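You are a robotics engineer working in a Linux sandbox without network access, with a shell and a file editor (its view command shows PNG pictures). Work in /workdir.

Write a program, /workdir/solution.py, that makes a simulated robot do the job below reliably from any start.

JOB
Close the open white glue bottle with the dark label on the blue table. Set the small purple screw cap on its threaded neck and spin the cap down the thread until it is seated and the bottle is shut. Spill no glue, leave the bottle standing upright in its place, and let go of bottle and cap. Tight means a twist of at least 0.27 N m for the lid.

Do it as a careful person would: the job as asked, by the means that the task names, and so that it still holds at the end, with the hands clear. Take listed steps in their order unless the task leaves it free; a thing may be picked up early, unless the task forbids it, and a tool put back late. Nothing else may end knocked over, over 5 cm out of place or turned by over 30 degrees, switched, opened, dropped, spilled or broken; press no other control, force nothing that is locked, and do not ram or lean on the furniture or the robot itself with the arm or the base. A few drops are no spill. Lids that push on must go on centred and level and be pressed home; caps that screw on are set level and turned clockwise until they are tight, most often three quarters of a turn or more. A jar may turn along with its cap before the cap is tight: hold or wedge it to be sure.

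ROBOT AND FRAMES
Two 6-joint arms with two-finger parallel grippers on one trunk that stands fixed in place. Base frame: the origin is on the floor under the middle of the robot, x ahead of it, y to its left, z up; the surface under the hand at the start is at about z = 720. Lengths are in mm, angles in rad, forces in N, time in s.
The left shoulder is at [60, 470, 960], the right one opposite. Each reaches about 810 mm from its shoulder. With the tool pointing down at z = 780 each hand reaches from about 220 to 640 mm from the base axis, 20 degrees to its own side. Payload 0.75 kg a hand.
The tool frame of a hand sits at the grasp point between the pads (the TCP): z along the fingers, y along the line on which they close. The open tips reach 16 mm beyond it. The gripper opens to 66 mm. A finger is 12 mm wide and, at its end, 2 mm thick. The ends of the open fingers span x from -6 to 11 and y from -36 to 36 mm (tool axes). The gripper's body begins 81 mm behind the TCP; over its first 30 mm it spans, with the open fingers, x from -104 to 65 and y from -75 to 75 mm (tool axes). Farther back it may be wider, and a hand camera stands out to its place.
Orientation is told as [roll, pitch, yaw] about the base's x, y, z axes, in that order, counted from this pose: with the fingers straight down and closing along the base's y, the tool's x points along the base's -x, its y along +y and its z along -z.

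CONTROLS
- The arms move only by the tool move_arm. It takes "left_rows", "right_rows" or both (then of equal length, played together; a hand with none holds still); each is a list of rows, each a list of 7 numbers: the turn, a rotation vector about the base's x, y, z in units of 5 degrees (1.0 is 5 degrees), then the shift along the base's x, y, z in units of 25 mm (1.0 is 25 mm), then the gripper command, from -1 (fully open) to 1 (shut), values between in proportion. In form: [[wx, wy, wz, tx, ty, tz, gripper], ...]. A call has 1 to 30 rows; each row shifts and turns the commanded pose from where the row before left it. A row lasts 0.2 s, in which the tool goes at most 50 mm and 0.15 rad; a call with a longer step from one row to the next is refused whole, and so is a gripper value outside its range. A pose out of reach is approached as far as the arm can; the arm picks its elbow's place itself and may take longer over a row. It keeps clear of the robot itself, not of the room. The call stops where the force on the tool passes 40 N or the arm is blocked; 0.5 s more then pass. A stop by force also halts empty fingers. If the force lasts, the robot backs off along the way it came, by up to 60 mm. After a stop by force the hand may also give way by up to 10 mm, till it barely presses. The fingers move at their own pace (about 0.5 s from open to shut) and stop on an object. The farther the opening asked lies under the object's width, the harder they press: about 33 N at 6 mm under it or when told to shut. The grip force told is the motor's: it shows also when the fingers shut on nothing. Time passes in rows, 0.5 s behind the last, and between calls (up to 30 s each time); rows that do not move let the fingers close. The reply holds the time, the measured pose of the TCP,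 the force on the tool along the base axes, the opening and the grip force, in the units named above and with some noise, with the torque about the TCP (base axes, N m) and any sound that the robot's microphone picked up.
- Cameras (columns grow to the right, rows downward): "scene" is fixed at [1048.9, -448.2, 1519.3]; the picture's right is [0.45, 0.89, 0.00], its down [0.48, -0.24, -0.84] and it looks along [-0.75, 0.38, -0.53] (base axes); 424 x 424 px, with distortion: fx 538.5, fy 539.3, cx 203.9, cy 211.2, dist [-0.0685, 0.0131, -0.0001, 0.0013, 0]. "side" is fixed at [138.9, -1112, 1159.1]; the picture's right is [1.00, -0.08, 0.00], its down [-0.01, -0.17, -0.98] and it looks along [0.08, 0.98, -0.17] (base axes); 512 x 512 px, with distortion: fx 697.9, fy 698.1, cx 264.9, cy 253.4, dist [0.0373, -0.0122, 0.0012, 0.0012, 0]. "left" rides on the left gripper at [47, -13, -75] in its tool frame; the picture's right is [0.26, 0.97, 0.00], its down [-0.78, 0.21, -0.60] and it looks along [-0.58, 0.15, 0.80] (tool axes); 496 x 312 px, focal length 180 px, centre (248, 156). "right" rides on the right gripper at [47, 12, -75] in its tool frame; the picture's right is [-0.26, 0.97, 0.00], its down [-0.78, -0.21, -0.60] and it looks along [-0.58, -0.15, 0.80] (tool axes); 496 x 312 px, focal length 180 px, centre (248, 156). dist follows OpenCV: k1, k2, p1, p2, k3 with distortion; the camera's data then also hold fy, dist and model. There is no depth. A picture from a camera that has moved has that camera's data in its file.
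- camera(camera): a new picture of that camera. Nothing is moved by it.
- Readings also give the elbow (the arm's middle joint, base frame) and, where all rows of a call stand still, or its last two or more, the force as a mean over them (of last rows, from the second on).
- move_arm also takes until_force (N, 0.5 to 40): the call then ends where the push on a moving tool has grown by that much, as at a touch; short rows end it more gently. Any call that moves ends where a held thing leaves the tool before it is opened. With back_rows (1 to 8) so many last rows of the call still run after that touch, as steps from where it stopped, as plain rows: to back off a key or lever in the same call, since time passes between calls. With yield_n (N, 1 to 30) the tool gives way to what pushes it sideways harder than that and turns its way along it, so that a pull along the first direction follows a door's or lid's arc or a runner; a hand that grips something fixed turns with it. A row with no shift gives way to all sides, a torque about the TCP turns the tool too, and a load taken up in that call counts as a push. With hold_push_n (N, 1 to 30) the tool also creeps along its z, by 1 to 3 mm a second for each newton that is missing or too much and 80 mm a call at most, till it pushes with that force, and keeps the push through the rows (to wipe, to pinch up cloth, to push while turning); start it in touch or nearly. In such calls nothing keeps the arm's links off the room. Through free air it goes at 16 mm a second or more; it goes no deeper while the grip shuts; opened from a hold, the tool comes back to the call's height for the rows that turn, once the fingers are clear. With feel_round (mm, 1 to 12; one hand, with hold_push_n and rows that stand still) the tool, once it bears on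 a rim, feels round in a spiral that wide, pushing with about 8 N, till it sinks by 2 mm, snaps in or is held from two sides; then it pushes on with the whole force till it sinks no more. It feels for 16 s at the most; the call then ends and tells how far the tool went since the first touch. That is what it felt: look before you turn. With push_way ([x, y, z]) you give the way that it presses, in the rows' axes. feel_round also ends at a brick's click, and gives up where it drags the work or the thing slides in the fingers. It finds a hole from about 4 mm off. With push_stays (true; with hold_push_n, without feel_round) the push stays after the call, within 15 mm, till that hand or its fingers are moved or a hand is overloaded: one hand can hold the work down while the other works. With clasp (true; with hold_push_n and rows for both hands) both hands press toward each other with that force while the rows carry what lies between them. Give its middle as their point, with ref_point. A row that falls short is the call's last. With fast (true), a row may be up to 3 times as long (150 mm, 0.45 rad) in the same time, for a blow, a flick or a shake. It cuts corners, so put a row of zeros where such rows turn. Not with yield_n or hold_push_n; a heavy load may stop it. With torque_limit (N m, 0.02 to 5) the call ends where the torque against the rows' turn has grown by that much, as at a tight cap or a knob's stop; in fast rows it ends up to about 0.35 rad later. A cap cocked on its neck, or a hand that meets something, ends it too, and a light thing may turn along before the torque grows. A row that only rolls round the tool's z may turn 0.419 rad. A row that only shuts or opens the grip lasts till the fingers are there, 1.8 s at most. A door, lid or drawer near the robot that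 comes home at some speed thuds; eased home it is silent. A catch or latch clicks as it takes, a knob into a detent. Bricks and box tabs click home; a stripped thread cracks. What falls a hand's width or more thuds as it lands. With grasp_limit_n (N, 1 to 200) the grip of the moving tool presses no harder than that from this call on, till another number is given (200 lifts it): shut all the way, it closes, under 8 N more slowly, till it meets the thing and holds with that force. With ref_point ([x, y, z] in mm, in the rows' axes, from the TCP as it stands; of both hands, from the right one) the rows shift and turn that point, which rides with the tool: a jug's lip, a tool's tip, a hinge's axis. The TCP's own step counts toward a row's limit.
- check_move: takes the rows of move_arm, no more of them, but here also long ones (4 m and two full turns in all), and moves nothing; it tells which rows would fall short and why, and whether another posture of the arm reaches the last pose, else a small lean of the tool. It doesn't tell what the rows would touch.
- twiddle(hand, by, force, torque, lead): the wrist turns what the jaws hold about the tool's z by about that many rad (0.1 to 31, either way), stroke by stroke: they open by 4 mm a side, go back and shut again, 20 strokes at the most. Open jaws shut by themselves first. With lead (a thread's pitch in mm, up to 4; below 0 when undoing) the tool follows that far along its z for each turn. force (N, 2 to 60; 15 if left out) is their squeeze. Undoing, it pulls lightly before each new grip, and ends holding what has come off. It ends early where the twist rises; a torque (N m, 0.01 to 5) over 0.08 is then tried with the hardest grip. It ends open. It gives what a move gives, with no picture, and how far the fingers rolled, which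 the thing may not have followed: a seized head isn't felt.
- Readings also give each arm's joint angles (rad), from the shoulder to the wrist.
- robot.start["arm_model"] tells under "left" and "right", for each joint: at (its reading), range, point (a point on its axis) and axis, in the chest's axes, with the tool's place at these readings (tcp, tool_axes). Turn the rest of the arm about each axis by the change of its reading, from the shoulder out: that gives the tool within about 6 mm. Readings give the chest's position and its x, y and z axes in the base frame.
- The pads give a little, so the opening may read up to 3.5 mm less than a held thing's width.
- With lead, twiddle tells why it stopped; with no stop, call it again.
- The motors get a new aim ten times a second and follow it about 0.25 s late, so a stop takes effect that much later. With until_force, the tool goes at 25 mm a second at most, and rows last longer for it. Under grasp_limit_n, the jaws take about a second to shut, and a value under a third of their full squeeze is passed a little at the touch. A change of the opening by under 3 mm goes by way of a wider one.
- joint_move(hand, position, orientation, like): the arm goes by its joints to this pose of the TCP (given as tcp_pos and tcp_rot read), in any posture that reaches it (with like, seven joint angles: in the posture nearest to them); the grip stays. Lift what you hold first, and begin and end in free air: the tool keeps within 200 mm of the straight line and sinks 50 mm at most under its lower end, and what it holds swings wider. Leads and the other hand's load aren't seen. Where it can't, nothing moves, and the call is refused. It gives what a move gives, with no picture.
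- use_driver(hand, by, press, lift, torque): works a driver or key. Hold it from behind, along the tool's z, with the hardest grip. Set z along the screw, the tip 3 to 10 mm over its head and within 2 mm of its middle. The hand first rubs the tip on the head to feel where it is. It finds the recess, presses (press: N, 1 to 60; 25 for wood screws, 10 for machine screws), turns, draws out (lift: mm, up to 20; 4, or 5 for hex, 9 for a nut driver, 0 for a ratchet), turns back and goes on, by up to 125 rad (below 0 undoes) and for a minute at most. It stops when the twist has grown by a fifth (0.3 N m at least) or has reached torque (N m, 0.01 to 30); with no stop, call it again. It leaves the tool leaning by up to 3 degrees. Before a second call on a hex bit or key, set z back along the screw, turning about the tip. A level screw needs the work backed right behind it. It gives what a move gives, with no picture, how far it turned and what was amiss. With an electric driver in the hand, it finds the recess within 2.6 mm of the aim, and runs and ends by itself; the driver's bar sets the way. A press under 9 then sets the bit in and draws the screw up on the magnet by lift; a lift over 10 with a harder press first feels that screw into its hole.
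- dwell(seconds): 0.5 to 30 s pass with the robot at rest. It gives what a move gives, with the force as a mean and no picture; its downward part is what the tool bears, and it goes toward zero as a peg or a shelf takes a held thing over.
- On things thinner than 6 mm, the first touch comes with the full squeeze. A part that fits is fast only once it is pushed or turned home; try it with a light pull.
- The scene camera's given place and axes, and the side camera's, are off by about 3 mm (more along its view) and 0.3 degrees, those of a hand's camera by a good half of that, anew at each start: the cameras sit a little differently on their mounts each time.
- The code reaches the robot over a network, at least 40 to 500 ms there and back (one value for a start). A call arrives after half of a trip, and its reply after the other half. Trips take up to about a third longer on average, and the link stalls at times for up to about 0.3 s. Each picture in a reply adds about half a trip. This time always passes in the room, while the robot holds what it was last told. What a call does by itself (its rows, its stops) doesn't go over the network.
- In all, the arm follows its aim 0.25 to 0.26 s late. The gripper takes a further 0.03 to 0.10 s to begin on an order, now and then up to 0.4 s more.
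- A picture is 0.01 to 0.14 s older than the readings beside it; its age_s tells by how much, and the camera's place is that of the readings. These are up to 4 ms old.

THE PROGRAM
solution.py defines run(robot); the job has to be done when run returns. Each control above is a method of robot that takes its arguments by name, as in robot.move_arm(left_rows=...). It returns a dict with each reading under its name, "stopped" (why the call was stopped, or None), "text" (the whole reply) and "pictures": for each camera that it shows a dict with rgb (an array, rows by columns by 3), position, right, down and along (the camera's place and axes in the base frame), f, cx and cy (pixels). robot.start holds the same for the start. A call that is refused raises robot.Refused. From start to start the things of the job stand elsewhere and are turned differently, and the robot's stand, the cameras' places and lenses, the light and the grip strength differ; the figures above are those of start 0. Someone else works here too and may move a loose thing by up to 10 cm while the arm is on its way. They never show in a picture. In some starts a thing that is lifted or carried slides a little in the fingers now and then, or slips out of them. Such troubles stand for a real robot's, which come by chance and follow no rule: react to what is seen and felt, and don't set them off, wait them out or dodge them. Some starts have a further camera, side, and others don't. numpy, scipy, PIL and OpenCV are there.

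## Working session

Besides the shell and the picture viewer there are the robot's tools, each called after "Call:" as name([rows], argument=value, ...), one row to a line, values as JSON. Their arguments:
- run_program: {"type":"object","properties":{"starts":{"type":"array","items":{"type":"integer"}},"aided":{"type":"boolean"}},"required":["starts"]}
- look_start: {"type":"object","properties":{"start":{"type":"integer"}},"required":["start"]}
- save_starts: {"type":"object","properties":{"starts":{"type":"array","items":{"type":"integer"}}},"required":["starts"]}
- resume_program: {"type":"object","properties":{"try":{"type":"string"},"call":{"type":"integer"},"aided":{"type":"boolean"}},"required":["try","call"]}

Start 0 reads:
t: 0.0
left_tcp_pos: [341.3, 95.4, 999.1]
left_tcp_rot: [0.009, 0.005, -0.002]
left_contact_force: [-0.2, 0.0, 1.0]
left_torque: [0.01, 0.05, 0.02]
left_gripper_width: 66.1
left_finger_force: 0.2
left_joint angles: [0.927, 0.398, 0.0, 1.222, 0.0, 1.532, 0.925]
left_elbow: [163.1, 332.9, 1213.0]
right_tcp_pos: [379.1, -256.4, 1068.7]
right_tcp_rot: [-0.007, 0.009, 0.002]
right_contact_force: [0.4, 0.7, 0.2]
right_torque: [-0.01, -0.02, 0.02]
right_gripper_width: 66.1
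right_finger_force: 0.1
right_joint angles: [0.59, 0.091, 0.0, 1.429, 0.0, 1.634, 0.588]
right_elbow: [131.9, -422.1, 1253.0]
chest position: [0.0, -0.1, 960.0]
chest axes: [[1.0, 0.0, 0.0], [0.0, 1.0, 0.0], [0.0, 0.0, 1.0]]
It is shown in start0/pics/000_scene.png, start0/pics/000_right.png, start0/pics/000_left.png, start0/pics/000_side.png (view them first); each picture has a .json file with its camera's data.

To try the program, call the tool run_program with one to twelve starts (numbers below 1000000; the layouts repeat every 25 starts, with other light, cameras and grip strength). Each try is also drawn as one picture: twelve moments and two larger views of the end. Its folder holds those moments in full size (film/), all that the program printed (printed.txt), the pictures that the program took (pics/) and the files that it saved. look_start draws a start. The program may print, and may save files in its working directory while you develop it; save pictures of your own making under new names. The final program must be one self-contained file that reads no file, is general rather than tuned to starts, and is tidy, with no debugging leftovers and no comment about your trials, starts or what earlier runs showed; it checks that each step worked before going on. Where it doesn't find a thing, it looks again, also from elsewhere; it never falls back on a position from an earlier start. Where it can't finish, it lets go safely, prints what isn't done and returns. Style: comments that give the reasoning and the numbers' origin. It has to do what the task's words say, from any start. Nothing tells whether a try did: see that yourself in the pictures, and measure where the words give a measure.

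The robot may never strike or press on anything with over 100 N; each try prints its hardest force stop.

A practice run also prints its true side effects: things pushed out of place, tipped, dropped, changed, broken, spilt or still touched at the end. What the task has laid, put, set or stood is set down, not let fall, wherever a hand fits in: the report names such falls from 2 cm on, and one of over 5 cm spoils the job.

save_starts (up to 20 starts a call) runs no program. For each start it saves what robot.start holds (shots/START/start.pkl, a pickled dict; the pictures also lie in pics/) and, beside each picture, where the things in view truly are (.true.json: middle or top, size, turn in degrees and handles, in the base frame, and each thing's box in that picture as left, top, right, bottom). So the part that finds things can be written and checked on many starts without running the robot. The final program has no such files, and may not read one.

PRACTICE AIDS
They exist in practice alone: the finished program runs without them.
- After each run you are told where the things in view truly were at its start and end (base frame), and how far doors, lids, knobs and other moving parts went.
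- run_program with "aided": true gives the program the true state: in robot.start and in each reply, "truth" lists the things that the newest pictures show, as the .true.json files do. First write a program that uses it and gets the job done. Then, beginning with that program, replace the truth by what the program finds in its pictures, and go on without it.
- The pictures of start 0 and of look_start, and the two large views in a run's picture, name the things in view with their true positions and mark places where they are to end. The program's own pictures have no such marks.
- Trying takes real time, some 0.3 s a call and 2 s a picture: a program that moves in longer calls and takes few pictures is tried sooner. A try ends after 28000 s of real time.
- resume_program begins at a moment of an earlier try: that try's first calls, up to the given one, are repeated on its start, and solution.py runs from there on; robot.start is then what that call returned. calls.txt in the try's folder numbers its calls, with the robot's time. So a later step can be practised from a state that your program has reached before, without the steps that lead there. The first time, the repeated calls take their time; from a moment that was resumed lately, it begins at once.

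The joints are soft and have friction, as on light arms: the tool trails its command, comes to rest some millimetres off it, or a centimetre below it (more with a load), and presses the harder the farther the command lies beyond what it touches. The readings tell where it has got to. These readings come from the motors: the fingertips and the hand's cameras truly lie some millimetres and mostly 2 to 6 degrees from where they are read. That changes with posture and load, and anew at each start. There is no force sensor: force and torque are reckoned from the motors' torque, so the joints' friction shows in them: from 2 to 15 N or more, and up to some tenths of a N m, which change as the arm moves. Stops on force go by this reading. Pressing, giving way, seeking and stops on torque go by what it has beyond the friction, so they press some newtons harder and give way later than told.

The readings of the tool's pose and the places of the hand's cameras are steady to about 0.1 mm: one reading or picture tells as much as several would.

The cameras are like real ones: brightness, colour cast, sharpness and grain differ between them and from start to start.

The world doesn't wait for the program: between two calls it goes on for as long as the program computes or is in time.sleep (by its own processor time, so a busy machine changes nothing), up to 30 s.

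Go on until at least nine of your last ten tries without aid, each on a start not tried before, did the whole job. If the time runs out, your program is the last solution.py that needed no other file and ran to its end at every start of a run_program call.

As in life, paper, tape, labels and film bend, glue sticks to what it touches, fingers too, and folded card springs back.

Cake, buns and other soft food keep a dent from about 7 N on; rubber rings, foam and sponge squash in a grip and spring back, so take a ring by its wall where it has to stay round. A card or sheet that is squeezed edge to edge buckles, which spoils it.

```bash
cd /workdir; ls -laR . | head -50; for f in start0/pics/*.json; do echo $f; cat $f; echo; done; nproc; python3 -c "import cv2, numpy, scipy; print(cv2.__version__, numpy.__version__, scipy.__version__)"
```

```text
.:
total 16
drwxr-xr-x  4 agent agent 4096 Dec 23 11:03 .
drwxr-xr-x 22 root  root  4096 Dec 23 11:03 ..
drwxr-xr-x  2 agent agent 4096 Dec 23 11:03 pics
drwxr-xr-x  3 agent agent 4096 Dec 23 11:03 start0

./pics:
total 8
drwxr-xr-x 2 agent agent 4096 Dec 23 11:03 .
drwxr-xr-x 4 agent agent 4096 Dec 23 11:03 ..

./start0:
total 12
drwxr-xr-x 3 agent agent 4096 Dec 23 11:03 .
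drwxr-xr-x 4 agent agent 4096 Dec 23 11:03 ..
drwxr-xr-x 2 agent agent 4096 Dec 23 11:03 pics

./start0/pics:
total 1148
drwxr-xr-x 2 agent agent   4096 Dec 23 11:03 .
drwxr-xr-x 3 agent agent   4096 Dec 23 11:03 ..
-rw-r--r-- 1 agent agent    195 Jan  1  1970 000_left.json
-rw-r--r-- 1 agent agent 258066 Jan  1  1970 000_left.png
-rw-r--r-- 1 agent agent    195 Jan  1  1970 000_right.json
-rw-r--r-- 1 agent agent 266930 Jan  1  1970 000_right.png
-rw-r--r-- 1 agent agent    275 Jan  1  1970 000_scene.json
-rw-r--r-- 1 agent agent 287184 Jan  1  1970 000_scene.png
-rw-r--r-- 1 agent agent    274 Jan  1  1970 000_side.json
-rw-r--r-- 1 agent agent 326200 Jan  1  1970 000_side.png
start0/pics/000_left.json
{"position": [296.4, 81.1, 1073.8], "right": [-0.2543, 0.9671, 0.0114], "down": [0.7792, 0.1979, 0.5948], "along": [0.5729, 0.1601, -0.8038], "f": 180.3, "cx": 248.0, "cy": 156.0, "age_s": 0.111}
start0/pics/000_right.json
{"position": [333.0, -242.8, 1145.1], "right": [0.2549, 0.967, -0.008], "down": [0.781, -0.201, 0.5913], "along": [0.5703, -0.1569, -0.8064], "f": 180.3, "cx": 248.0, "cy": 156.0, "age_s": 0.113}
start0/pics/000_scene.json
{"position": [1048.9, -448.2, 1519.3], "right": [0.4527, 0.8917, 0.0], "down": [0.4769, -0.2421, -0.845], "along": [-0.7534, 0.3825, -0.5348], "f": 538.5, "cx": 203.9, "cy": 211.2, "fy": 539.3, "dist": [-0.0685, 0.0131, -0.0001, 0.0013, 0], "model": "radial", "age_s": 0.105}
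start0/pics/000_side.json
{"position": [138.9, -1112.0, 1159.1], "right": [0.9967, -0.0813, 0.0], "down": [-0.0142, -0.1741, -0.9846], "along": [0.08, 0.9814, -0.1747], "f": 697.9, "cx": 264.9, "cy": 253.4, "fy": 698.1, "dist": [0.0373, -0.0122, 0.0012, 0.0012, 0], "model": "radial", "age_s": 0.112}
2
4.12.0 2.3.5 1.16.1
```

View /workdir/start0/pics/000_scene.png

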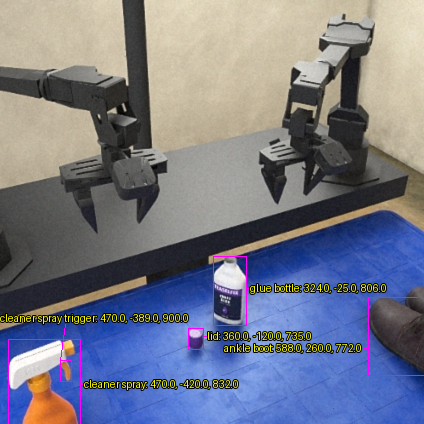

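View /workdir/start0/pics/000_right.png

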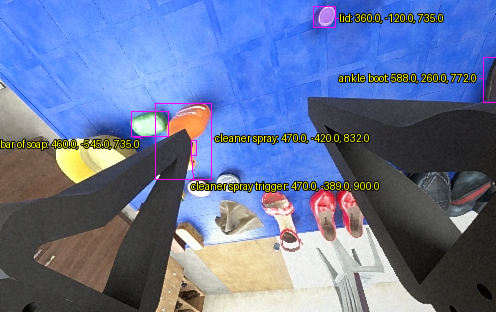

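View /workdir/start0/pics/000_left.png

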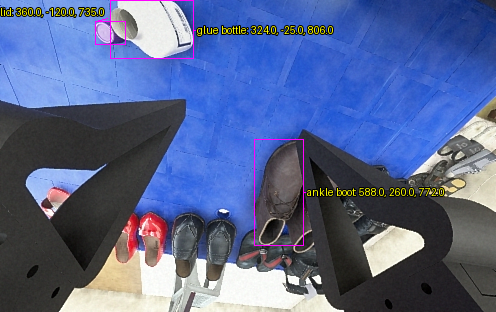

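View /workdir/start0/pics/000_side.png

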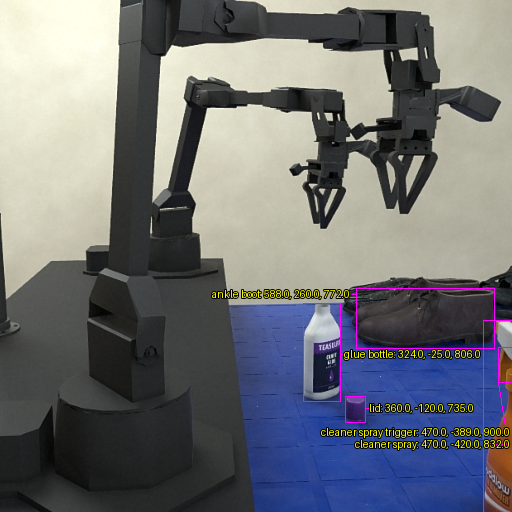

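Call:
save_starts(starts=[0,1,2,3,4,5,6,7,8,9,10,11,12,13,14])

```text
shots/0: start.pkl, pics/000_scene.true.json, pics/000_right.true.json, pics/000_left.true.json, pics/000_side.true.json
shots/1: start.pkl, pics/000_scene.true.json, pics/000_right.true.json, pics/000_left.true.json, pics/000_side.true.json
shots/2: start.pkl, pics/000_scene.true.json, pics/000_right.true.json, pics/000_left.true.json, pics/000_side.true.json
shots/3: start.pkl, pics/000_scene.true.json, pics/000_right.true.json, pics/000_left.true.json, pics/000_side.true.json
shots/4: start.pkl, pics/000_scene.true.json, pics/000_right.true.json, pics/000_left.true.json, pics/000_side.true.json
shots/5: start.pkl, pics/000_scene.true.json, pics/000_right.true.json, pics/000_left.true.json, pics/000_side.true.json
shots/6: start.pkl, pics/000_scene.true.json, pics/000_right.true.json, pics/000_left.true.json, pics/000_side.true.json
shots/7: start.pkl, pics/000_scene.true.json, pics/000_right.true.json, pics/000_left.true.json, pics/000_side.true.json
shots/8: start.pkl, pics/000_scene.true.json, pics/000_right.true.json, pics/000_left.true.json, pics/000_side.true.json
shots/9: start.pkl, pics/000_scene.true.json, pics/000_right.true.json, pics/000_left.true.json, pics/000_side.true.json
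shots/10: start.pkl, pics/000_scene.true.json, pics/000_right.true.json, pics/000_left.true.json, pics/000_side.true.json
shots/11: start.pkl, pics/000_scene.true.json, pics/000_right.true.json, pics/000_left.true.json, pics/000_side.true.json
shots/12: start.pkl, pics/000_scene.true.json, pics/000_right.true.json, pics/000_left.true.json, pics/000_side.true.json
shots/13: start.pkl, pics/000_scene.true.json, pics/000_right.true.json, pics/000_left.true.json, pics/000_side.true.json
shots/14: start.pkl, pics/000_scene.true.json, pics/000_right.true.json, pics/000_left.true.json, pics/000_side.true.json
```

```bash
cd /workdir; cat shots/0/pics/000_scene.true.json; echo; python3 -c "
import pickle, json, numpy as np
s=pickle.load(open('shots/0/start.pkl','rb'))
for k,v in s.items():
    if k=='pictures':
        for c,p in v.items(): print(c,{a:(b.shape if a=='rgb' else b) for a,b in p.items()})
    else: print(k,v)
"

```

```text
{"time_s": 0.0, "things": [{"name": "glue bottle", "centre": [324.0, -25.0, 806.0], "size": [66.0, 42.0, 173.0], "yaw": 37.0, "tilt": 0, "foot_top_z": [720.0, 893.0], "box": [213, 256, 246, 325]}, {"name": "cleaner spray trigger", "centre": [470.0, -389.0, 900.0], "handles": [[470.0, -383.0, 895.0]], "moves": "turns", "axis": [-1.0, 0.0, 0.0], "pivot": [470.0, -394.0, 923.0], "now": -0.0, "shut_open": [0.0, 20.0], "box": [60, 360, 71, 381]}, {"name": "cleaner spray", "centre": [470.0, -420.0, 832.0], "size": [99.0, 52.0, 225.0], "yaw": -90.0, "tilt": 0, "foot_top_z": [720.0, 945.0], "box": [8, 339, 80, 433]}, {"name": "lid", "centre": [360.0, -120.0, 735.0], "size": [30.0, 30.0, 30.0], "yaw": -180.0, "tilt": 0, "foot_top_z": [720.0, 750.0], "box": [188, 328, 203, 349]}, {"name": "ankle boot", "centre": [588.0, 260.0, 772.0], "size": [285.0, 100.0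, 103.0], "yaw": -179.0, "tilt": 0, "foot_top_z": [720.0, 823.0], "box": [368, 297, 427, 375]}, {"name": "bar of soap", "centre": [460.0, -545.0, 735.0], "size": [87.0, 57.0, 30.0], "yaw": -90.0, "tilt": 0, "foot_top_z": [720.0, 750.0]}]}
stopped None
text t: 0.0
left_tcp_pos: [341.3, 95.4, 999.1]
left_tcp_rot: [0.009, 0.005, -0.002]
left_contact_force: [-0.2, 0.0, 1.0]
left_torque: [0.01, 0.05, 0.02]
left_gripper_width: 66.1
left_finger_force: 0.2
left_joint angles: [0.927, 0.398, 0.0, 1.222, 0.0, 1.532, 0.925]
left_elbow: [163.1, 332.9, 1213.0]
right_tcp_pos: [379.1, -256.4, 1068.7]
right_tcp_rot: [-0.007, 0.009, 0.002]
right_contact_force: [0.4, 0.7, 0.2]
right_torque: [-0.01, -0.02, 0.02]
right_gripper_width: 66.1
right_finger_force: 0.1
right_joint angles: [0.59, 0.091, 0.0, 1.429, 0.0, 1.634, 0.588]
right_elbow: [131.9, -422.1, 1253.0]
chest position: [0.0, -0.1, 960.0]
chest axes: [[1.0, 0.0, 0.0], [0.0, 1.0, 0.0], [0.0, 0.0, 1.0]]
t 0.0
left_tcp_pos [341.3, 95.4, 999.1]
left_tcp_rot [0.009, 0.005, -0.002]
left_contact_force [-0.2, 0.0, 1.0]
left_torque [0.01, 0.05, 0.02]
left_gripper_width 66.1
left_finger_force 0.2
left_joint angles [0.927, 0.398, 0.0, 1.222, 0.0, 1.532, 0.925]
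left_elbow [163.1, 332.9, 1213.0]
right_tcp_pos [379.1, -256.4, 1068.7]
right_tcp_rot [-0.007, 0.009, 0.002]
right_contact_force [0.4, 0.7, 0.2]
right_torque [-0.01, -0.02, 0.02]
right_gripper_width 66.1
right_finger_force 0.1
right_joint angles [0.59, 0.091, 0.0, 1.429, 0.0, 1.634, 0.588]
right_elbow [131.9, -422.1, 1253.0]
chest position [0.0, -0.1, 960.0]
chest axes [[1.0, 0.0, 0.0], [0.0, 1.0, 0.0], [0.0, 0.0, 1.0]]
scene {'position': array([1048.9, -448.2, 1519.3]), 'right': array([0.4527, 0.8917, 0.    ]), 'down': array([ 0.4769, -0.2421, -0.845 ]), 'along': array([-0.7534,  0.3825, -0.5348]), 'f': 538.5, 'cx': 203.9, 'cy': 211.2, 'fy': 539.3, 'dist': array([-0.0685,  0.0131, -0.0001,  0.0013,  0.    ]), 'model': 'radial', 'age_s': 0.105, 'rgb': (424, 424, 3)}
right {'position': array([ 333. , -242.8, 1145.1]), 'right': array([ 0.2549,  0.967 , -0.008 ]), 'down': array([ 0.781 , -0.201 ,  0.5913]), 'along': array([ 0.5703, -0.1569, -0.8064]), 'f': 180.3, 'cx': 248.0, 'cy': 156.0, 'age_s': 0.113, 'rgb': (312, 496, 3)}
left {'position': array([ 296.4,   81.1, 1073.8]), 'right': array([-0.2543,  0.9671,  0.0114]), 'down': array([0.7792, 0.1979, 0.5948]), 'along': array([ 0.5729,  0.1601, -0.8038]), 'f': 180.3, 'cx': 248.0, 'cy': 156.0, 'age_s': 0.111, 'rgb': (312, 496, 3)}
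side {'position': array([  138.9, -1112. ,  1159.1]), 'right': array([ 0.9967, -0.0813,  0.    ]), 'down': array([-0.0142, -0.1741, -0.9846]), 'along': array([ 0.08  ,  0.9814, -0.1747]), 'f': 697.9, 'cx': 264.9, 'cy': 253.4, 'fy': 698.1, 'dist': array([ 0.0373, -0.0122,  0.0012,  0.0012,  0.    ]), 'model': 'radial', 'age_s': 0.112, 'rgb': (512, 512, 3)}
arm_model {'left': {'at': [0.92677, 0.39846, 0.0, 1.22173, -0.00017, 1.5331, 0.92433], 'range': [[-3.05433, 3.05433], [-1.81514, 1.22173], [0.0, 0.0], [0.03491, 3.10669], [-3.05433, 3.05433], [-1.8326, 2.19911], [-3.05433, 3.05433]], 'point': [[60.0, 470.0, -48.0], [60.0, 470.0, 0.0], [60.0, 470.0, 0.0], [162.8, 333.0, 253.4], [282.8, 173.3, 243.5], [342.7, 93.4, 238.6], [342.0, 94.4, 133.8]], 'axis': [[0.0, 0.0, -1.0], [0.7997, 0.6004, 0.0], [0.0, 0.0, 0.0], [0.7997, 0.6004, 0.0], [-0.5997, 0.7987, 0.0494], [0.7997, 0.6004, 0.0002], [0.0069, -0.0095, 0.9999]], 'slides': [False, False, False, False, False, False, False], 'tcp': [341.4, 95.3, 38.9], 'tool_axes': [[-1.0, 0.0017, 0.0061], [0.0017, 1.0, 0.0095], [-0.0061, 0.0095, -0.9999]]}, 'right': {'at': [0.5901, 0.09128, 0.0, 1.42908, 0.0, 1.6331, 0.588], 'range': [[-3.05433, 3.05433], [-1.81514, 1.22173], [0.0, 0.0], [0.03491, 3.10669], [-3.05433, 3.05433], [-1.8326, 2.19911], [-3.05433, 3.05433]], 'point': [[60.0, -470.0, -48.1], [60.0, -470.0, 0.0], [60.0, -470.0, 0.0], [132.0, -421.8, 293.3], [298.0, -310.7, 303.4], [380.9, -255.1, 308.4], [379.9, -255.8, 203.7]], 'axis': [[0.0, 0.0, 1.0], [-0.5564, 0.8309, 0.0], [0.0, 0.0, 0.0], [-0.5564, 0.8309, 0.0], [0.8299, 0.5557, 0.0504], [-0.5564, 0.8309, 0.0001], [-0.0099, -0.0065, -0.9999]], 'slides': [False, False, False, False, False, False, False], 'tcp': [379.0, -256.4, 108.7], 'tool_axes': [[-1.0, -0.0012, 0.0091], [-0.0013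, 1.0, -0.0065], [-0.0091, -0.0065, -0.9999]]}}
```

```bash
cd /workdir; cat > summ.py <<'E'
import pickle, json, numpy as np, glob, os,sys
for i in sorted(int(x) for x in os.listdir('shots')):
    s=pickle.load(open(f'shots/{i}/start.pkl','rb'))
    th={}
    for f in glob.glob(f'shots/{i}/pics/*.true.json'):
        for t in json.load(open(f))['things']: th[t['name']]=t
    print(i,[k for k in s['pictures']], 'L',s['left_tcp_pos'],'R',s['right_tcp_pos'],'chest',s['chest position'],s['chest axes'][0])
    print('   scene',s['pictures']['scene']['position'],s['pictures']['scene']['rgb'].shape,s['pictures']['scene']['f'], (s['pictures']['side']['position'],s['pictures']['side']['f']) if 'side' in s['pictures'] else '', s['pictures']['left']['f'], s['arm_model']['left']['point'][1])
    for n,t in th.items():
        if 'size' in t: print('    ',n,t['centre'],t['size'],t['yaw'],t['tilt'],t['foot_top_z'])
E
python3 summ.py
python3 -c "
import pickle,cv2,numpy as np
ims=[]
for i in range(15):
    s=pickle.load(open(f'shots/{i}/start.pkl','rb'))
    ims.append(cv2.resize(s['pictures']['scene']['rgb'],(400,400)))
m=np.vstack([np.hstack(ims[r*5:r*5+5]) for r in range(3)])
cv2.imwrite('pics/scenes.png',m[:,:,::-1])
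"
```

```text
0 ['scene', 'right', 'left', 'side'] L [341.3, 95.4, 999.1] R [379.1, -256.4, 1068.7] chest [0.0, -0.1, 960.0] [1.0, 0.0, 0.0]
   scene [1048.9 -448.2 1519.3] (424, 424, 3) 538.5 (array([  138.9, -1112. ,  1159.1]), 697.9) 180.3 [60.0, 470.0, 0.0]
     glue bottle [324.0, -25.0, 806.0] [66.0, 42.0, 173.0] 37.0 0 [720.0, 893.0]
     cleaner spray [470.0, -420.0, 832.0] [99.0, 52.0, 225.0] -90.0 0 [720.0, 945.0]
     lid [360.0, -120.0, 735.0] [30.0, 30.0, 30.0] -180.0 0 [720.0, 750.0]
     ankle boot [588.0, 260.0, 772.0] [285.0, 100.0, 103.0] -179.0 0 [720.0, 823.0]
     bar of soap [460.0, -545.0, 735.0] [87.0, 57.0, 30.0] -90.0 0 [720.0, 750.0]
1 ['scene', 'right', 'left', 'side'] L [356.0, 220.2, 1058.8] R [279.9, -76.0, 1068.2] chest [-0.1, -0.0, 960.2] [1.0, -0.0004, 0.0]
   scene [ 458.2  142.3 1661.2] (424, 424, 3) 538.5 (array([1040.1, -661.2, 1362.3]), 697.9) 180.3 [60.0, 470.0, 0.0]
     glue bottle [463.0, 99.0, 806.0] [66.0, 42.0, 173.0] 10.0 0 [720.0, 893.0]
     lid [460.0, -120.0, 735.0] [30.0, 30.0, 30.0] 180.0 0 [720.0, 750.0]
2 ['scene', 'right', 'left', 'side'] L [362.4, 295.6, 1117.8] R [348.7, -61.5, 997.6] chest [0.1, -0.0, 959.9] [1.0, 0.0, 0.0]
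   scene [ 347.9  725.4 1340.2] (424, 424, 3) 538.5 (array([ 581.9, -565.5, 1167.3]), 660.2) 180.3 [60.0, 470.0, 0.0]
     glue bottle [329.0, 148.0, 806.0] [66.0, 42.0, 173.0] 6.0 0 [720.0, 893.0]
     lid [460.0, -70.0, 735.0] [30.0, 30.0, 30.0] -180.0 0 [720.0, 750.0]
     cleaner spray [570.0, -370.0, 832.0] [99.0, 52.0, 225.0] -90.0 0 [720.0, 945.0]
3 ['scene', 'right', 'left', 'side'] L [415.3, 328.2, 1081.1] R [340.9, -94.2, 997.7] chest [-0.1, 0.1, 959.9] [1.0, 0.0, 0.0]
   scene [ 374.7  720.6 1349.4] (424, 424, 3) 538.5 (array([ -67.9, -477.9, 1235.8]), 697.9) 180.3 [60.0, 470.0, 0.0]
     glue bottle [395.0, 142.0, 806.0] [66.0, 42.0, 173.0] -178.0 0 [720.0, 893.0]
     lid [410.0, -70.0, 735.0] [30.0, 30.0, 30.0] -180.0 0 [720.0, 750.0]
     cleaner spray [520.0, -370.0, 832.0] [99.0, 52.0, 225.0] -90.0 0 [720.0, 945.0]
     ankle boot [648.0, 414.0, 772.0] [285.0, 100.0, 103.0] 180.0 0 [720.0, 823.0]
4 ['scene', 'right', 'left', 'side'] L [313.4, 165.1, 1050.9] R [337.2, -107.6, 1018.9] chest [0.2, 0.0, 959.9] [1.0, -0.0004, 0.0]
   scene [ 905.7 -238.3 1307.6] (424, 424, 3) 538.5 (array([ 734.3, -895.2, 1250.8]), 697.9) 180.3 [60.0, 470.0, 0.0]
     glue bottle [500.0, 130.0, 806.0] [66.0, 42.0, 173.0] -145.0 0 [720.0, 893.0]
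     lid [460.0, -70.0, 735.0] [30.0, 30.0, 30.0] 180.0 0 [720.0, 750.0]
     cleaner spray [570.0, -370.0, 832.0] [99.0, 52.0, 225.0] -90.0 0 [720.0, 945.0]
5 ['scene', 'right', 'left', 'side'] L [340.8, 96.6, 1028.0] R [373.9, -249.8, 1048.7] chest [0.1, -0.1, 959.9] [1.0, 0.0, 0.0]
   scene [-220.   434.6 1085.5] (424, 424, 3) 538.5 (array([1150.3, -515.9, 1227.3]), 697.9) 180.3 [60.0, 470.0, 0.0]
     glue bottle [313.0, -1.0, 806.0] [66.0, 42.0, 173.0] 22.0 0 [720.0, 893.0]
     cleaner spray [520.0, -420.0, 832.0] [99.0, 52.0, 225.0] -90.0 0 [720.0, 945.0]
     lid [410.0, -120.0, 735.0] [30.0, 30.0, 30.0] -180.0 0 [720.0, 750.0]
     ankle boot [638.0, 260.0, 772.0] [285.0, 100.0, 103.0] -179.0 0 [720.0, 823.0]
6 ['scene', 'right', 'left', 'side'] L [296.9, 193.4, 1129.6] R [281.8, -69.1, 1045.6] chest [-0.2, 0.0, 960.0] [1.0, -0.0004, 0.0]
   scene [ 352.9  164.4 2028.8] (424, 424, 3) 538.5 (array([-180.8, -528.2, 1141.6]), 697.9) 180.3 [60.0, 470.0, 0.0]
     glue bottle [294.0, 99.0, 806.0] [66.0, 42.0, 173.0] 121.0 0 [720.0, 893.0]
     lid [410.0, -70.0, 735.0] [30.0, 30.0, 30.0] 180.0 0 [720.0, 750.0]
7 ['scene', 'right', 'left', 'side'] L [409.1, 413.4, 1089.6] R [290.0, -4.5, 1035.9] chest [-0.1, -0.0, 960.0] [1.0, -0.0004, 0.0]
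   scene [ 733.5 -271.6 1408.7] (424, 424, 3) 414.5 (array([ 212.6,  909.5, 1170.5]), 697.9) 180.3 [60.0, 470.0, 0.0]
     glue bottle [298.0, 175.0, 806.0] [66.0, 42.0, 173.0] 43.0 0 [720.0, 893.0]
     lid [410.0, -20.0, 735.0] [30.0, 30.0, 30.0] 180.0 0 [720.0, 750.0]
     ankle boot [648.0, 464.0, 772.0] [285.0, 100.0, 103.0] 180.0 0 [720.0, 823.0]
8 ['scene', 'right', 'left', 'side'] L [294.1, 198.0, 1101.4] R [335.9, -112.2, 1051.2] chest [-0.0, 0.0, 960.1] [1.0, -0.0004, 0.0]
   scene [ 842.4 -279.3 1324.1] (424, 424, 3) 532.1 (array([ 472.9,  692.9, 1093.3]), 697.9) 180.3 [60.0, 470.0, 0.0]
     glue bottle [491.0, 107.0, 806.0] [66.0, 42.0, 173.0] 51.0 0 [720.0, 893.0]
     lid [460.0, -70.0, 735.0] [30.0, 30.0, 30.0] 180.0 0 [720.0, 750.0]
     cleaner spray [570.0, -370.0, 832.0] [99.0, 52.0, 225.0] -90.0 0 [720.0, 945.0]
9 ['scene', 'right', 'left', 'side'] L [337.8, 105.8, 998.3] R [395.3, -207.6, 998.9] chest [-0.1, 0.0, 960.0] [1.0, -0.0004, 0.0]
   scene [1132.    21.9 1578.9] (424, 424, 3) 538.5 (array([-241. , -411.1, 1230.1]), 697.9) 180.3 [60.0, 470.0, 0.0]
     glue bottle [363.0, -65.0, 806.0] [66.0, 42.0, 173.0] -88.0 0 [720.0, 893.0]
     lid [460.0, -70.0, 735.0] [30.0, 30.0, 30.0] 180.0 0 [720.0, 750.0]
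     cleaner spray [570.0, -370.0, 832.0] [99.0, 52.0, 225.0] -90.0 0 [720.0, 945.0]
     bar of soap [560.0, -495.0, 735.0] [87.0, 57.0, 30.0] -90.0 0 [720.0, 750.0]
10 ['scene', 'right', 'left', 'side'] L [357.9, 215.9, 1029.6] R [328.2, -132.6, 998.7] chest [0.0, -0.0, 959.9] [1.0, 0.0, 0.0]
   scene [ 646.4   58.5 1617.7] (424, 424, 3) 538.5 (array([1010.9,  872.5, 1121.8]), 697.9) 180.3 [60.0, 470.0, 0.0]
     glue bottle [568.0, 71.0, 806.0] [66.0, 42.0, 173.0] -41.0 0 [720.0, 893.0]
     lid [460.0, -70.0, 735.0] [30.0, 30.0, 30.0] -180.0 0 [720.0, 750.0]
     cleaner spray [570.0, -370.0, 832.0] [99.0, 52.0, 225.0] -90.0 0 [720.0, 945.0]
11 ['scene', 'right', 'left', 'side'] L [335.8, 113.4, 1048.7] R [322.1, -147.3, 1036.0] chest [-0.1, 0.0, 959.9] [1.0, 0.0, 0.0]
   scene [ 271.3  845.4 1525. ] (424, 424, 3) 538.5 (array([ 107.3, -603.4, 1138. ]), 697.9) 180.3 [60.0, 470.0, 0.0]
     glue bottle [548.0, -25.0, 806.0] [66.0, 42.0, 173.0] -8.0 0 [720.0, 893.0]
     lid [460.0, -70.0, 735.0] [30.0, 30.0, 30.0] -180.0 0 [720.0, 750.0]
     cleaner spray [570.0, -370.0, 832.0] [99.0, 52.0, 225.0] -90.0 0 [720.0, 945.0]
12 ['scene', 'right', 'left', 'side'] L [335.9, 113.0, 1037.4] R [301.6, -186.2, 1090.9] chest [0.0, 0.0, 959.9] [1.0, -0.0004, 0.0]
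   scene [ 243.  -663.5 1307.9] (424, 424, 3) 536.2 (array([ 947.4, -749.1, 1364.1]), 697.9) 180.3 [60.0, 470.0, 0.0]
     glue bottle [322.0, -21.0, 806.0] [66.0, 42.0, 173.0] -177.0 0 [720.0, 893.0]
     lid [460.0, -70.0, 735.0] [30.0, 30.0, 30.0] 180.0 0 [720.0, 750.0]
     cleaner spray [570.0, -370.0, 832.0] [99.0, 52.0, 225.0] -90.0 0 [720.0, 945.0]
13 ['scene', 'right', 'left', 'side'] L [367.2, 292.9, 1061.1] R [350.5, -49.3, 997.1] chest [0.1, 0.0, 959.8] [1.0, -0.0004, 0.0]
   scene [ 365.9  222.9 1673.1] (424, 424, 3) 538.5 (array([ 937.6,  259. , 1081.7]), 637.8) 180.3 [60.0, 470.0, 0.0]
     glue bottle [318.0, 165.0, 806.0] [66.0, 42.0, 173.0] 148.0 0 [720.0, 893.0]
     lid [410.0, -70.0, 735.0] [30.0, 30.0, 30.0] 180.0 0 [720.0, 750.0]
     cleaner spray [520.0, -370.0, 832.0] [99.0, 52.0, 225.0] -90.0 0 [720.0, 945.0]
     ankle boot [648.0, 414.0, 772.0] [285.0, 100.0, 103.0] 180.0 0 [720.0, 823.0]
14 ['scene', 'right', 'left', 'side'] L [344.5, 238.3, 1064.9] R [352.3, -38.4, 997.2] chest [0.0, -0.1, 960.0] [1.0, -0.0004, 0.0]
   scene [ 912.2 -139.9 1314. ] (424, 424, 3) 515.0 (array([-221.6,  389.5, 1236.2]), 615.4) 180.3 [60.0, 470.0, 0.0]
     glue bottle [458.0, 179.0, 806.0] [66.0, 42.0, 173.0] 39.0 0 [720.0, 893.0]
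     lid [410.0, -70.0, 735.0] [30.0, 30.0, 30.0] 180.0 0 [720.0, 750.0]
     cleaner spray [520.0, -370.0, 832.0] [99.0, 52.0, 225.0] -90.0 0 [720.0, 945.0]
     ankle boot [638.0, 310.0, 772.0] [285.0, 100.0, 103.0] -179.0 0 [720.0, 823.0]
```

View /workdir/pics/scenes.png

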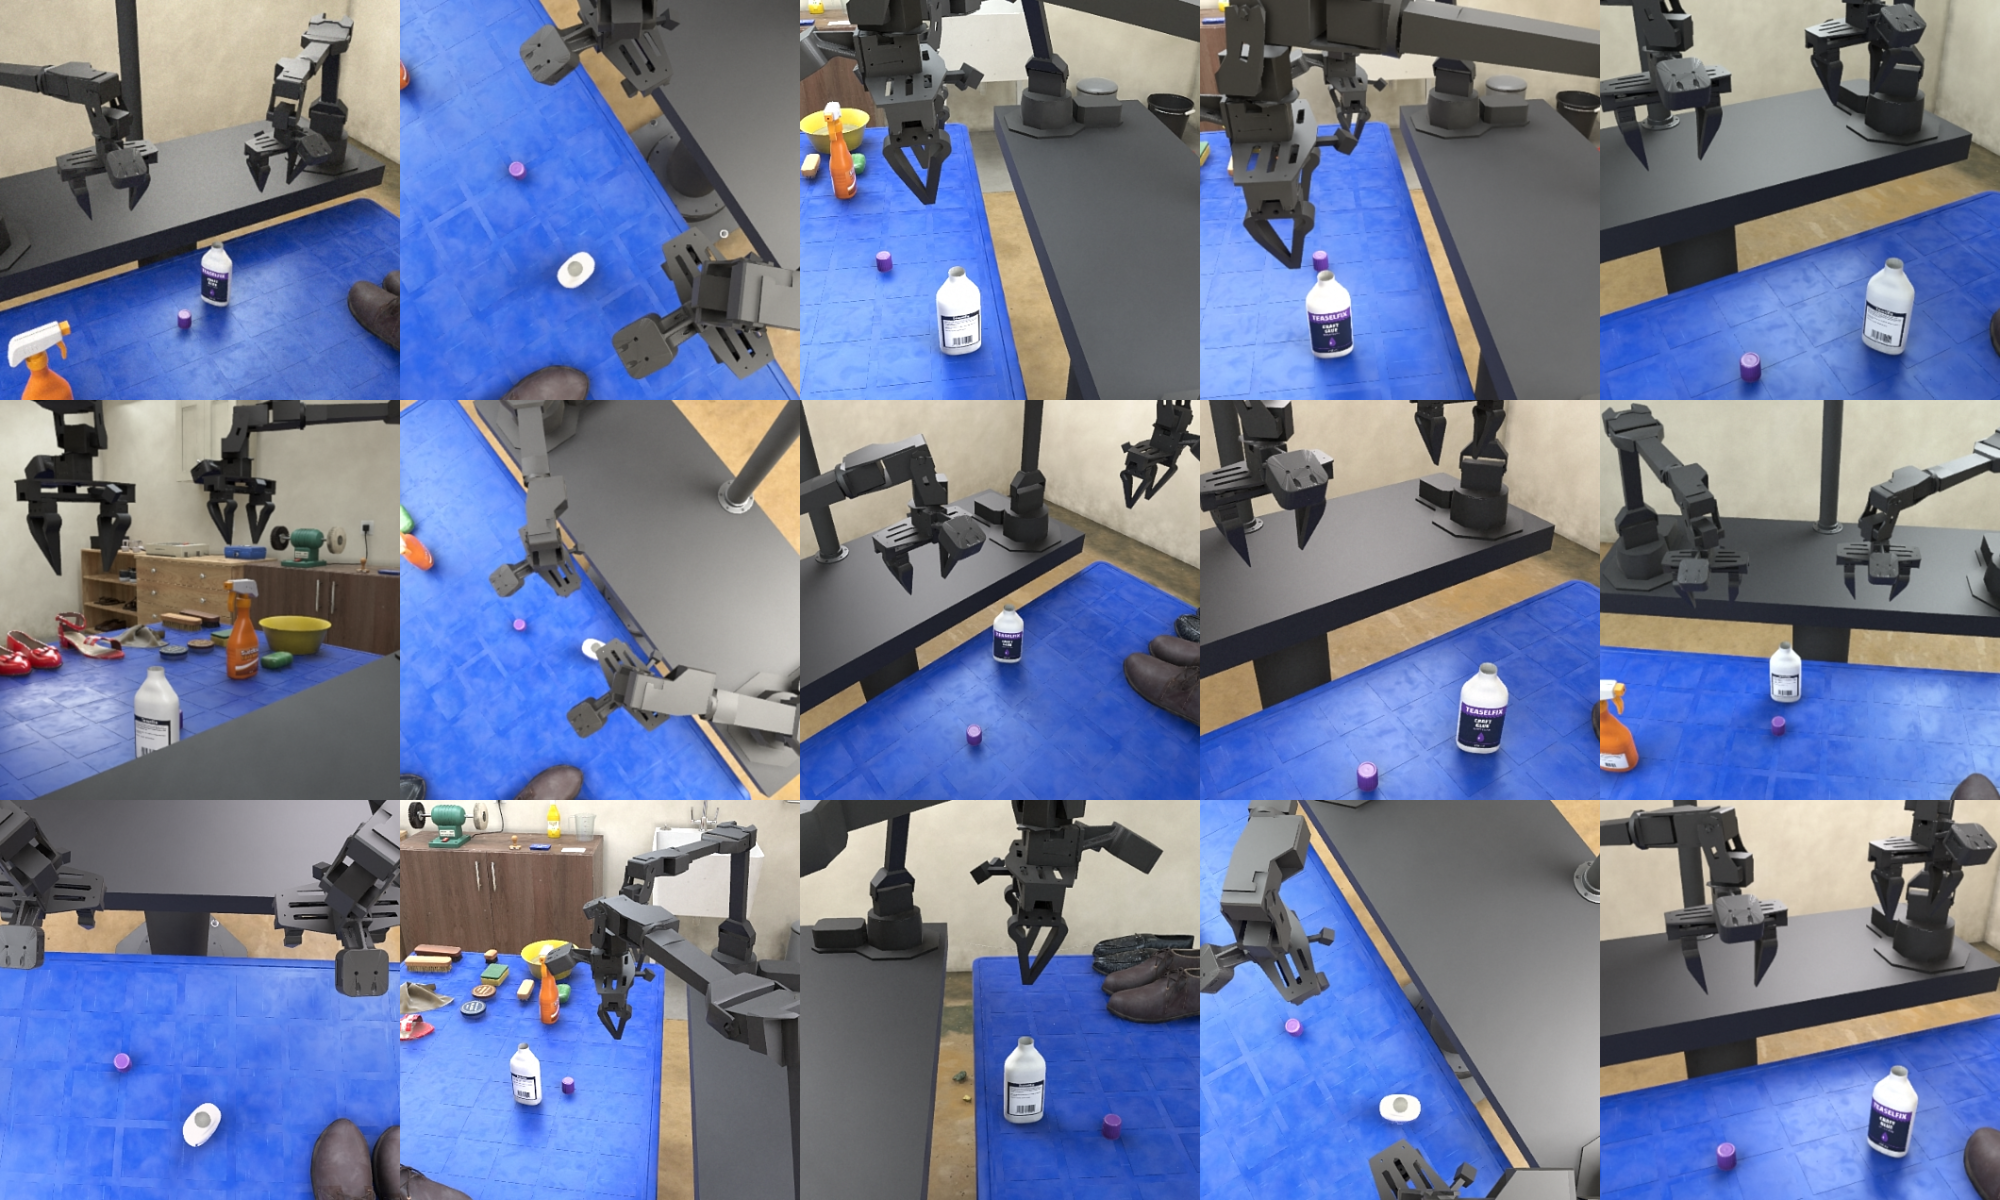

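Call:
save_starts(starts=[15,16,17,18,19,20,21,22,23,24,25,26,27,28,29,30,31,32,33,34])

```text
shots/15: start.pkl, pics/000_scene.true.json, pics/000_right.true.json, pics/000_left.true.json, pics/000_side.true.json
shots/16: start.pkl, pics/000_scene.true.json, pics/000_right.true.json, pics/000_left.true.json, pics/000_side.true.json
shots/17: start.pkl, pics/000_scene.true.json, pics/000_right.true.json, pics/000_left.true.json, pics/000_side.true.json
shots/18: start.pkl, pics/000_scene.true.json, pics/000_right.true.json, pics/000_left.true.json, pics/000_side.true.json
shots/19: start.pkl, pics/000_scene.true.json, pics/000_right.true.json, pics/000_left.true.json, pics/000_side.true.json
shots/20: start.pkl, pics/000_scene.true.json, pics/000_right.true.json, pics/000_left.true.json, pics/000_side.true.json
shots/21: start.pkl, pics/000_scene.true.json, pics/000_right.true.json, pics/000_left.true.json, pics/000_side.true.json
shots/22: start.pkl, pics/000_scene.true.json, pics/000_right.true.json, pics/000_left.true.json, pics/000_side.true.json
shots/23: start.pkl, pics/000_scene.true.json, pics/000_right.true.json, pics/000_left.true.json, pics/000_side.true.json
shots/24: start.pkl, pics/000_scene.true.json, pics/000_right.true.json, pics/000_left.true.json, pics/000_side.true.json
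shots/25: start.pkl, pics/000_scene.true.json, pics/000_right.true.json, pics/000_left.true.json, pics/000_side.true.json
shots/26: start.pkl, pics/000_scene.true.json, pics/000_right.true.json, pics/000_left.true.json, pics/000_side.true.json
shots/27: start.pkl, pics/000_scene.true.json, pics/000_right.true.json, pics/000_left.true.json, pics/000_side.true.json
shots/28: start.pkl, pics/000_scene.true.json, pics/000_right.true.json, pics/000_left.true.json, pics/000_side.true.json
shots/29: start.pkl, pics/000_scene.true.json, pics/000_right.true.json, pics/000_left.true.json, pics/000_side.true.json
shots/30: start.pkl, pics/000_scene.true.json, pics/000_right.true.json, pics/000_left.true.json, pics/000_side.true.json
shots/31: start.pkl, pics/000_scene.true.json, pics/000_right.true.json, pics/000_left.true.json, pics/000_side.true.json
shots/32: start.pkl, pics/000_scene.true.json, pics/000_right.true.json, pics/000_left.true.json, pics/000_side.true.json
shots/33: start.pkl, pics/000_scene.true.json, pics/000_right.true.json, pics/000_left.true.json, pics/000_side.true.json
shots/34: start.pkl, pics/000_scene.true.json, pics/000_right.true.json, pics/000_left.true.json, pics/000_side.true.json
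```

```bash
cd /workdir; cat > summ.py <<'E'
import pickle, json, numpy as np, glob, os,sys
for i in sorted(int(x) for x in os.listdir('shots')):
    s=pickle.load(open(f'shots/{i}/start.pkl','rb'))
    th={}
    for f in glob.glob(f'shots/{i}/pics/*.true.json'):
        for t in json.load(open(f))['things']: th[t['name']]=t
    b=th['glue bottle'];l=th['lid']
    o=''
    for sy in (470,-470):
        d=np.array(b['centre'][:2])-[60,sy]
        a=(b['yaw']-np.degrees(np.arctan2(d[1],d[0]))+90)%180-90
        o+=' D%.0f a%.0f |'%(np.hypot(*d),a)
    print(i,'side' in s['pictures'],b['centre'],b['size'][2],b['yaw'],l['centre'],l['tilt'],o,[ (n[:6],t['centre'][:2]) for n,t in th.items() if n not in('glue bottle','lid','cleaner spray trigger','bar of soap','cleaner spray')])
E
python3 summ.py
python3 -c "
import pickle,cv2,numpy as np
ims=[]
for i in range(15,35):
    s=pickle.load(open(f'shots/{i}/start.pkl','rb'))
    ims.append(cv2.resize(s['pictures']['scene']['rgb'],(320,320),interpolation=cv2.INTER_AREA))
m=np.vstack([np.hstack(ims[r*5:r*5+5]) for r in range(4)])
cv2.imwrite('pics/scenes.png',m[:,:,::-1])
"
```

```text
0 True [324.0, -25.0, 806.0] 173.0 37.0 [360.0, -120.0, 735.0] 0  D561 a-81 | D517 a-22 | [('ankle ', [588.0, 260.0])]
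1 True [463.0, 99.0, 806.0] 173.0 10.0 [460.0, -120.0, 735.0] 0  D548 a53 | D697 a-45 | []
2 True [329.0, 148.0, 806.0] 173.0 6.0 [460.0, -70.0, 735.0] 0  D420 a56 | D674 a-60 | []
3 True [395.0, 142.0, 806.0] 173.0 -178.0 [410.0, -70.0, 735.0] 0  D469 a46 | D698 a-59 | [('ankle ', [648.0, 414.0])]
4 True [500.0, 130.0, 806.0] 173.0 -145.0 [460.0, -70.0, 735.0] 0  D556 a73 | D744 a-19 | []
5 True [313.0, -1.0, 806.0] 173.0 22.0 [410.0, -120.0, 735.0] 0  D535 a84 | D533 a-40 | [('ankle ', [638.0, 260.0])]
6 True [294.0, 99.0, 806.0] 173.0 121.0 [410.0, -70.0, 735.0] 0  D439 a-1 | D615 a53 | []
7 True [298.0, 175.0, 806.0] 173.0 43.0 [410.0, -20.0, 735.0] 0  D379 a-86 | D688 a-27 | [('ankle ', [648.0, 464.0])]
8 True [491.0, 107.0, 806.0] 173.0 51.0 [460.0, -70.0, 735.0] 0  D563 a-89 | D720 a-2 | []
9 True [363.0, -65.0, 806.0] 173.0 -88.0 [460.0, -70.0, 735.0] 0  D615 a-28 | D506 a39 | []
10 True [568.0, 71.0, 806.0] 173.0 -41.0 [460.0, -70.0, 735.0] 0  D646 a-3 | D742 a-88 | []
11 True [548.0, -25.0, 806.0] 173.0 -8.0 [460.0, -70.0, 735.0] 0  D695 a37 | D660 a-50 | []
12 True [322.0, -21.0, 806.0] 173.0 -177.0 [460.0, -70.0, 735.0] 0  D557 a65 | D520 a-57 | []
13 True [318.0, 165.0, 806.0] 173.0 148.0 [410.0, -70.0, 735.0] 0  D399 a18 | D685 a80 | [('ankle ', [648.0, 414.0])]
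14 True [458.0, 179.0, 806.0] 173.0 39.0 [410.0, -70.0, 735.0] 0  D493 a75 | D761 a-19 | [('ankle ', [638.0, 310.0])]
15 True [322.0, 1.0, 806.0] 173.0 -180.0 [460.0, -120.0, 735.0] 0  D537 a61 | D539 a-61 | []
16 True [302.0, 111.0, 806.0] 173.0 141.0 [360.0, -120.0, 735.0] 0  D433 a17 | D629 a74 | [('ankle ', [598.0, 364.0])]
17 True [448.0, 200.0, 806.0] 173.0 -118.0 [460.0, -20.0, 735.0] 0  D473 a-83 | D774 a2 | [('ankle ', [698.0, 464.0]), ('patent', [701.0, 570.0])]
18 True [317.0, 115.0, 806.0] 173.0 82.0 [410.0, -70.0, 735.0] 0  D438 a-44 | D639 a16 | [('ankle ', [638.0, 310.0])]
19 True [467.0, 175.0, 806.0] 173.0 45.0 [410.0, -70.0, 735.0] 0  D503 a81 | D763 a-13 | []
20 True [294.0, 89.0, 806.0] 173.0 -87.0 [410.0, -120.0, 735.0] 0  D447 a-29 | D606 a26 | []
21 True [313.0, 126.0, 806.0] 173.0 -64.0 [410.0, -70.0, 735.0] 0  D427 a-10 | D647 a49 | [('ankle ', [638.0, 310.0])]
22 True [338.0, -10.0, 806.0] 173.0 89.0 [410.0, -20.0, 735.0] 0  D555 a-31 | D537 a30 | []
23 True [314.0, -17.0, 806.0] 173.0 146.0 [410.0, -70.0, 735.0] 0  D549 a28 | D519 a85 | []
24 True [300.0, 80.0, 806.0] 173.0 34.0 [460.0, -70.0, 735.0] 0  D458 a-88 | D600 a-32 | []
25 True [324.0, -25.0, 806.0] 173.0 37.0 [360.0, -120.0, 735.0] 0  D561 a-81 | D517 a-22 | [('ankle ', [588.0, 260.0])]
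26 True [463.0, 99.0, 806.0] 173.0 10.0 [460.0, -120.0, 735.0] 0  D548 a53 | D697 a-45 | []
27 True [329.0, 148.0, 806.0] 173.0 6.0 [460.0, -70.0, 735.0] 0  D420 a56 | D674 a-60 | []
28 True [395.0, 142.0, 806.0] 173.0 -178.0 [410.0, -70.0, 735.0] 0  D469 a46 | D698 a-59 | []
29 True [500.0, 130.0, 806.0] 173.0 -145.0 [460.0, -70.0, 735.0] 0  D556 a73 | D744 a-19 | []
30 True [313.0, -1.0, 806.0] 173.0 22.0 [410.0, -120.0, 735.0] 0  D535 a84 | D533 a-40 | [('ankle ', [638.0, 260.0])]
31 True [294.0, 99.0, 806.0] 173.0 121.0 [410.0, -70.0, 735.0] 0  D439 a-1 | D615 a53 | [('ankle ', [638.0, 310.0])]
32 True [298.0, 175.0, 806.0] 173.0 43.0 [410.0, -20.0, 735.0] 0  D379 a-86 | D688 a-27 | [('ankle ', [648.0, 464.0])]
33 True [491.0, 107.0, 806.0] 173.0 51.0 [460.0, -70.0, 735.0] 0  D563 a-89 | D720 a-2 | [('ankle ', [688.0, 310.0])]
34 True [363.0, -65.0, 806.0] 173.0 -88.0 [460.0, -70.0, 735.0] 0  D615 a-28 | D506 a39 | []
```

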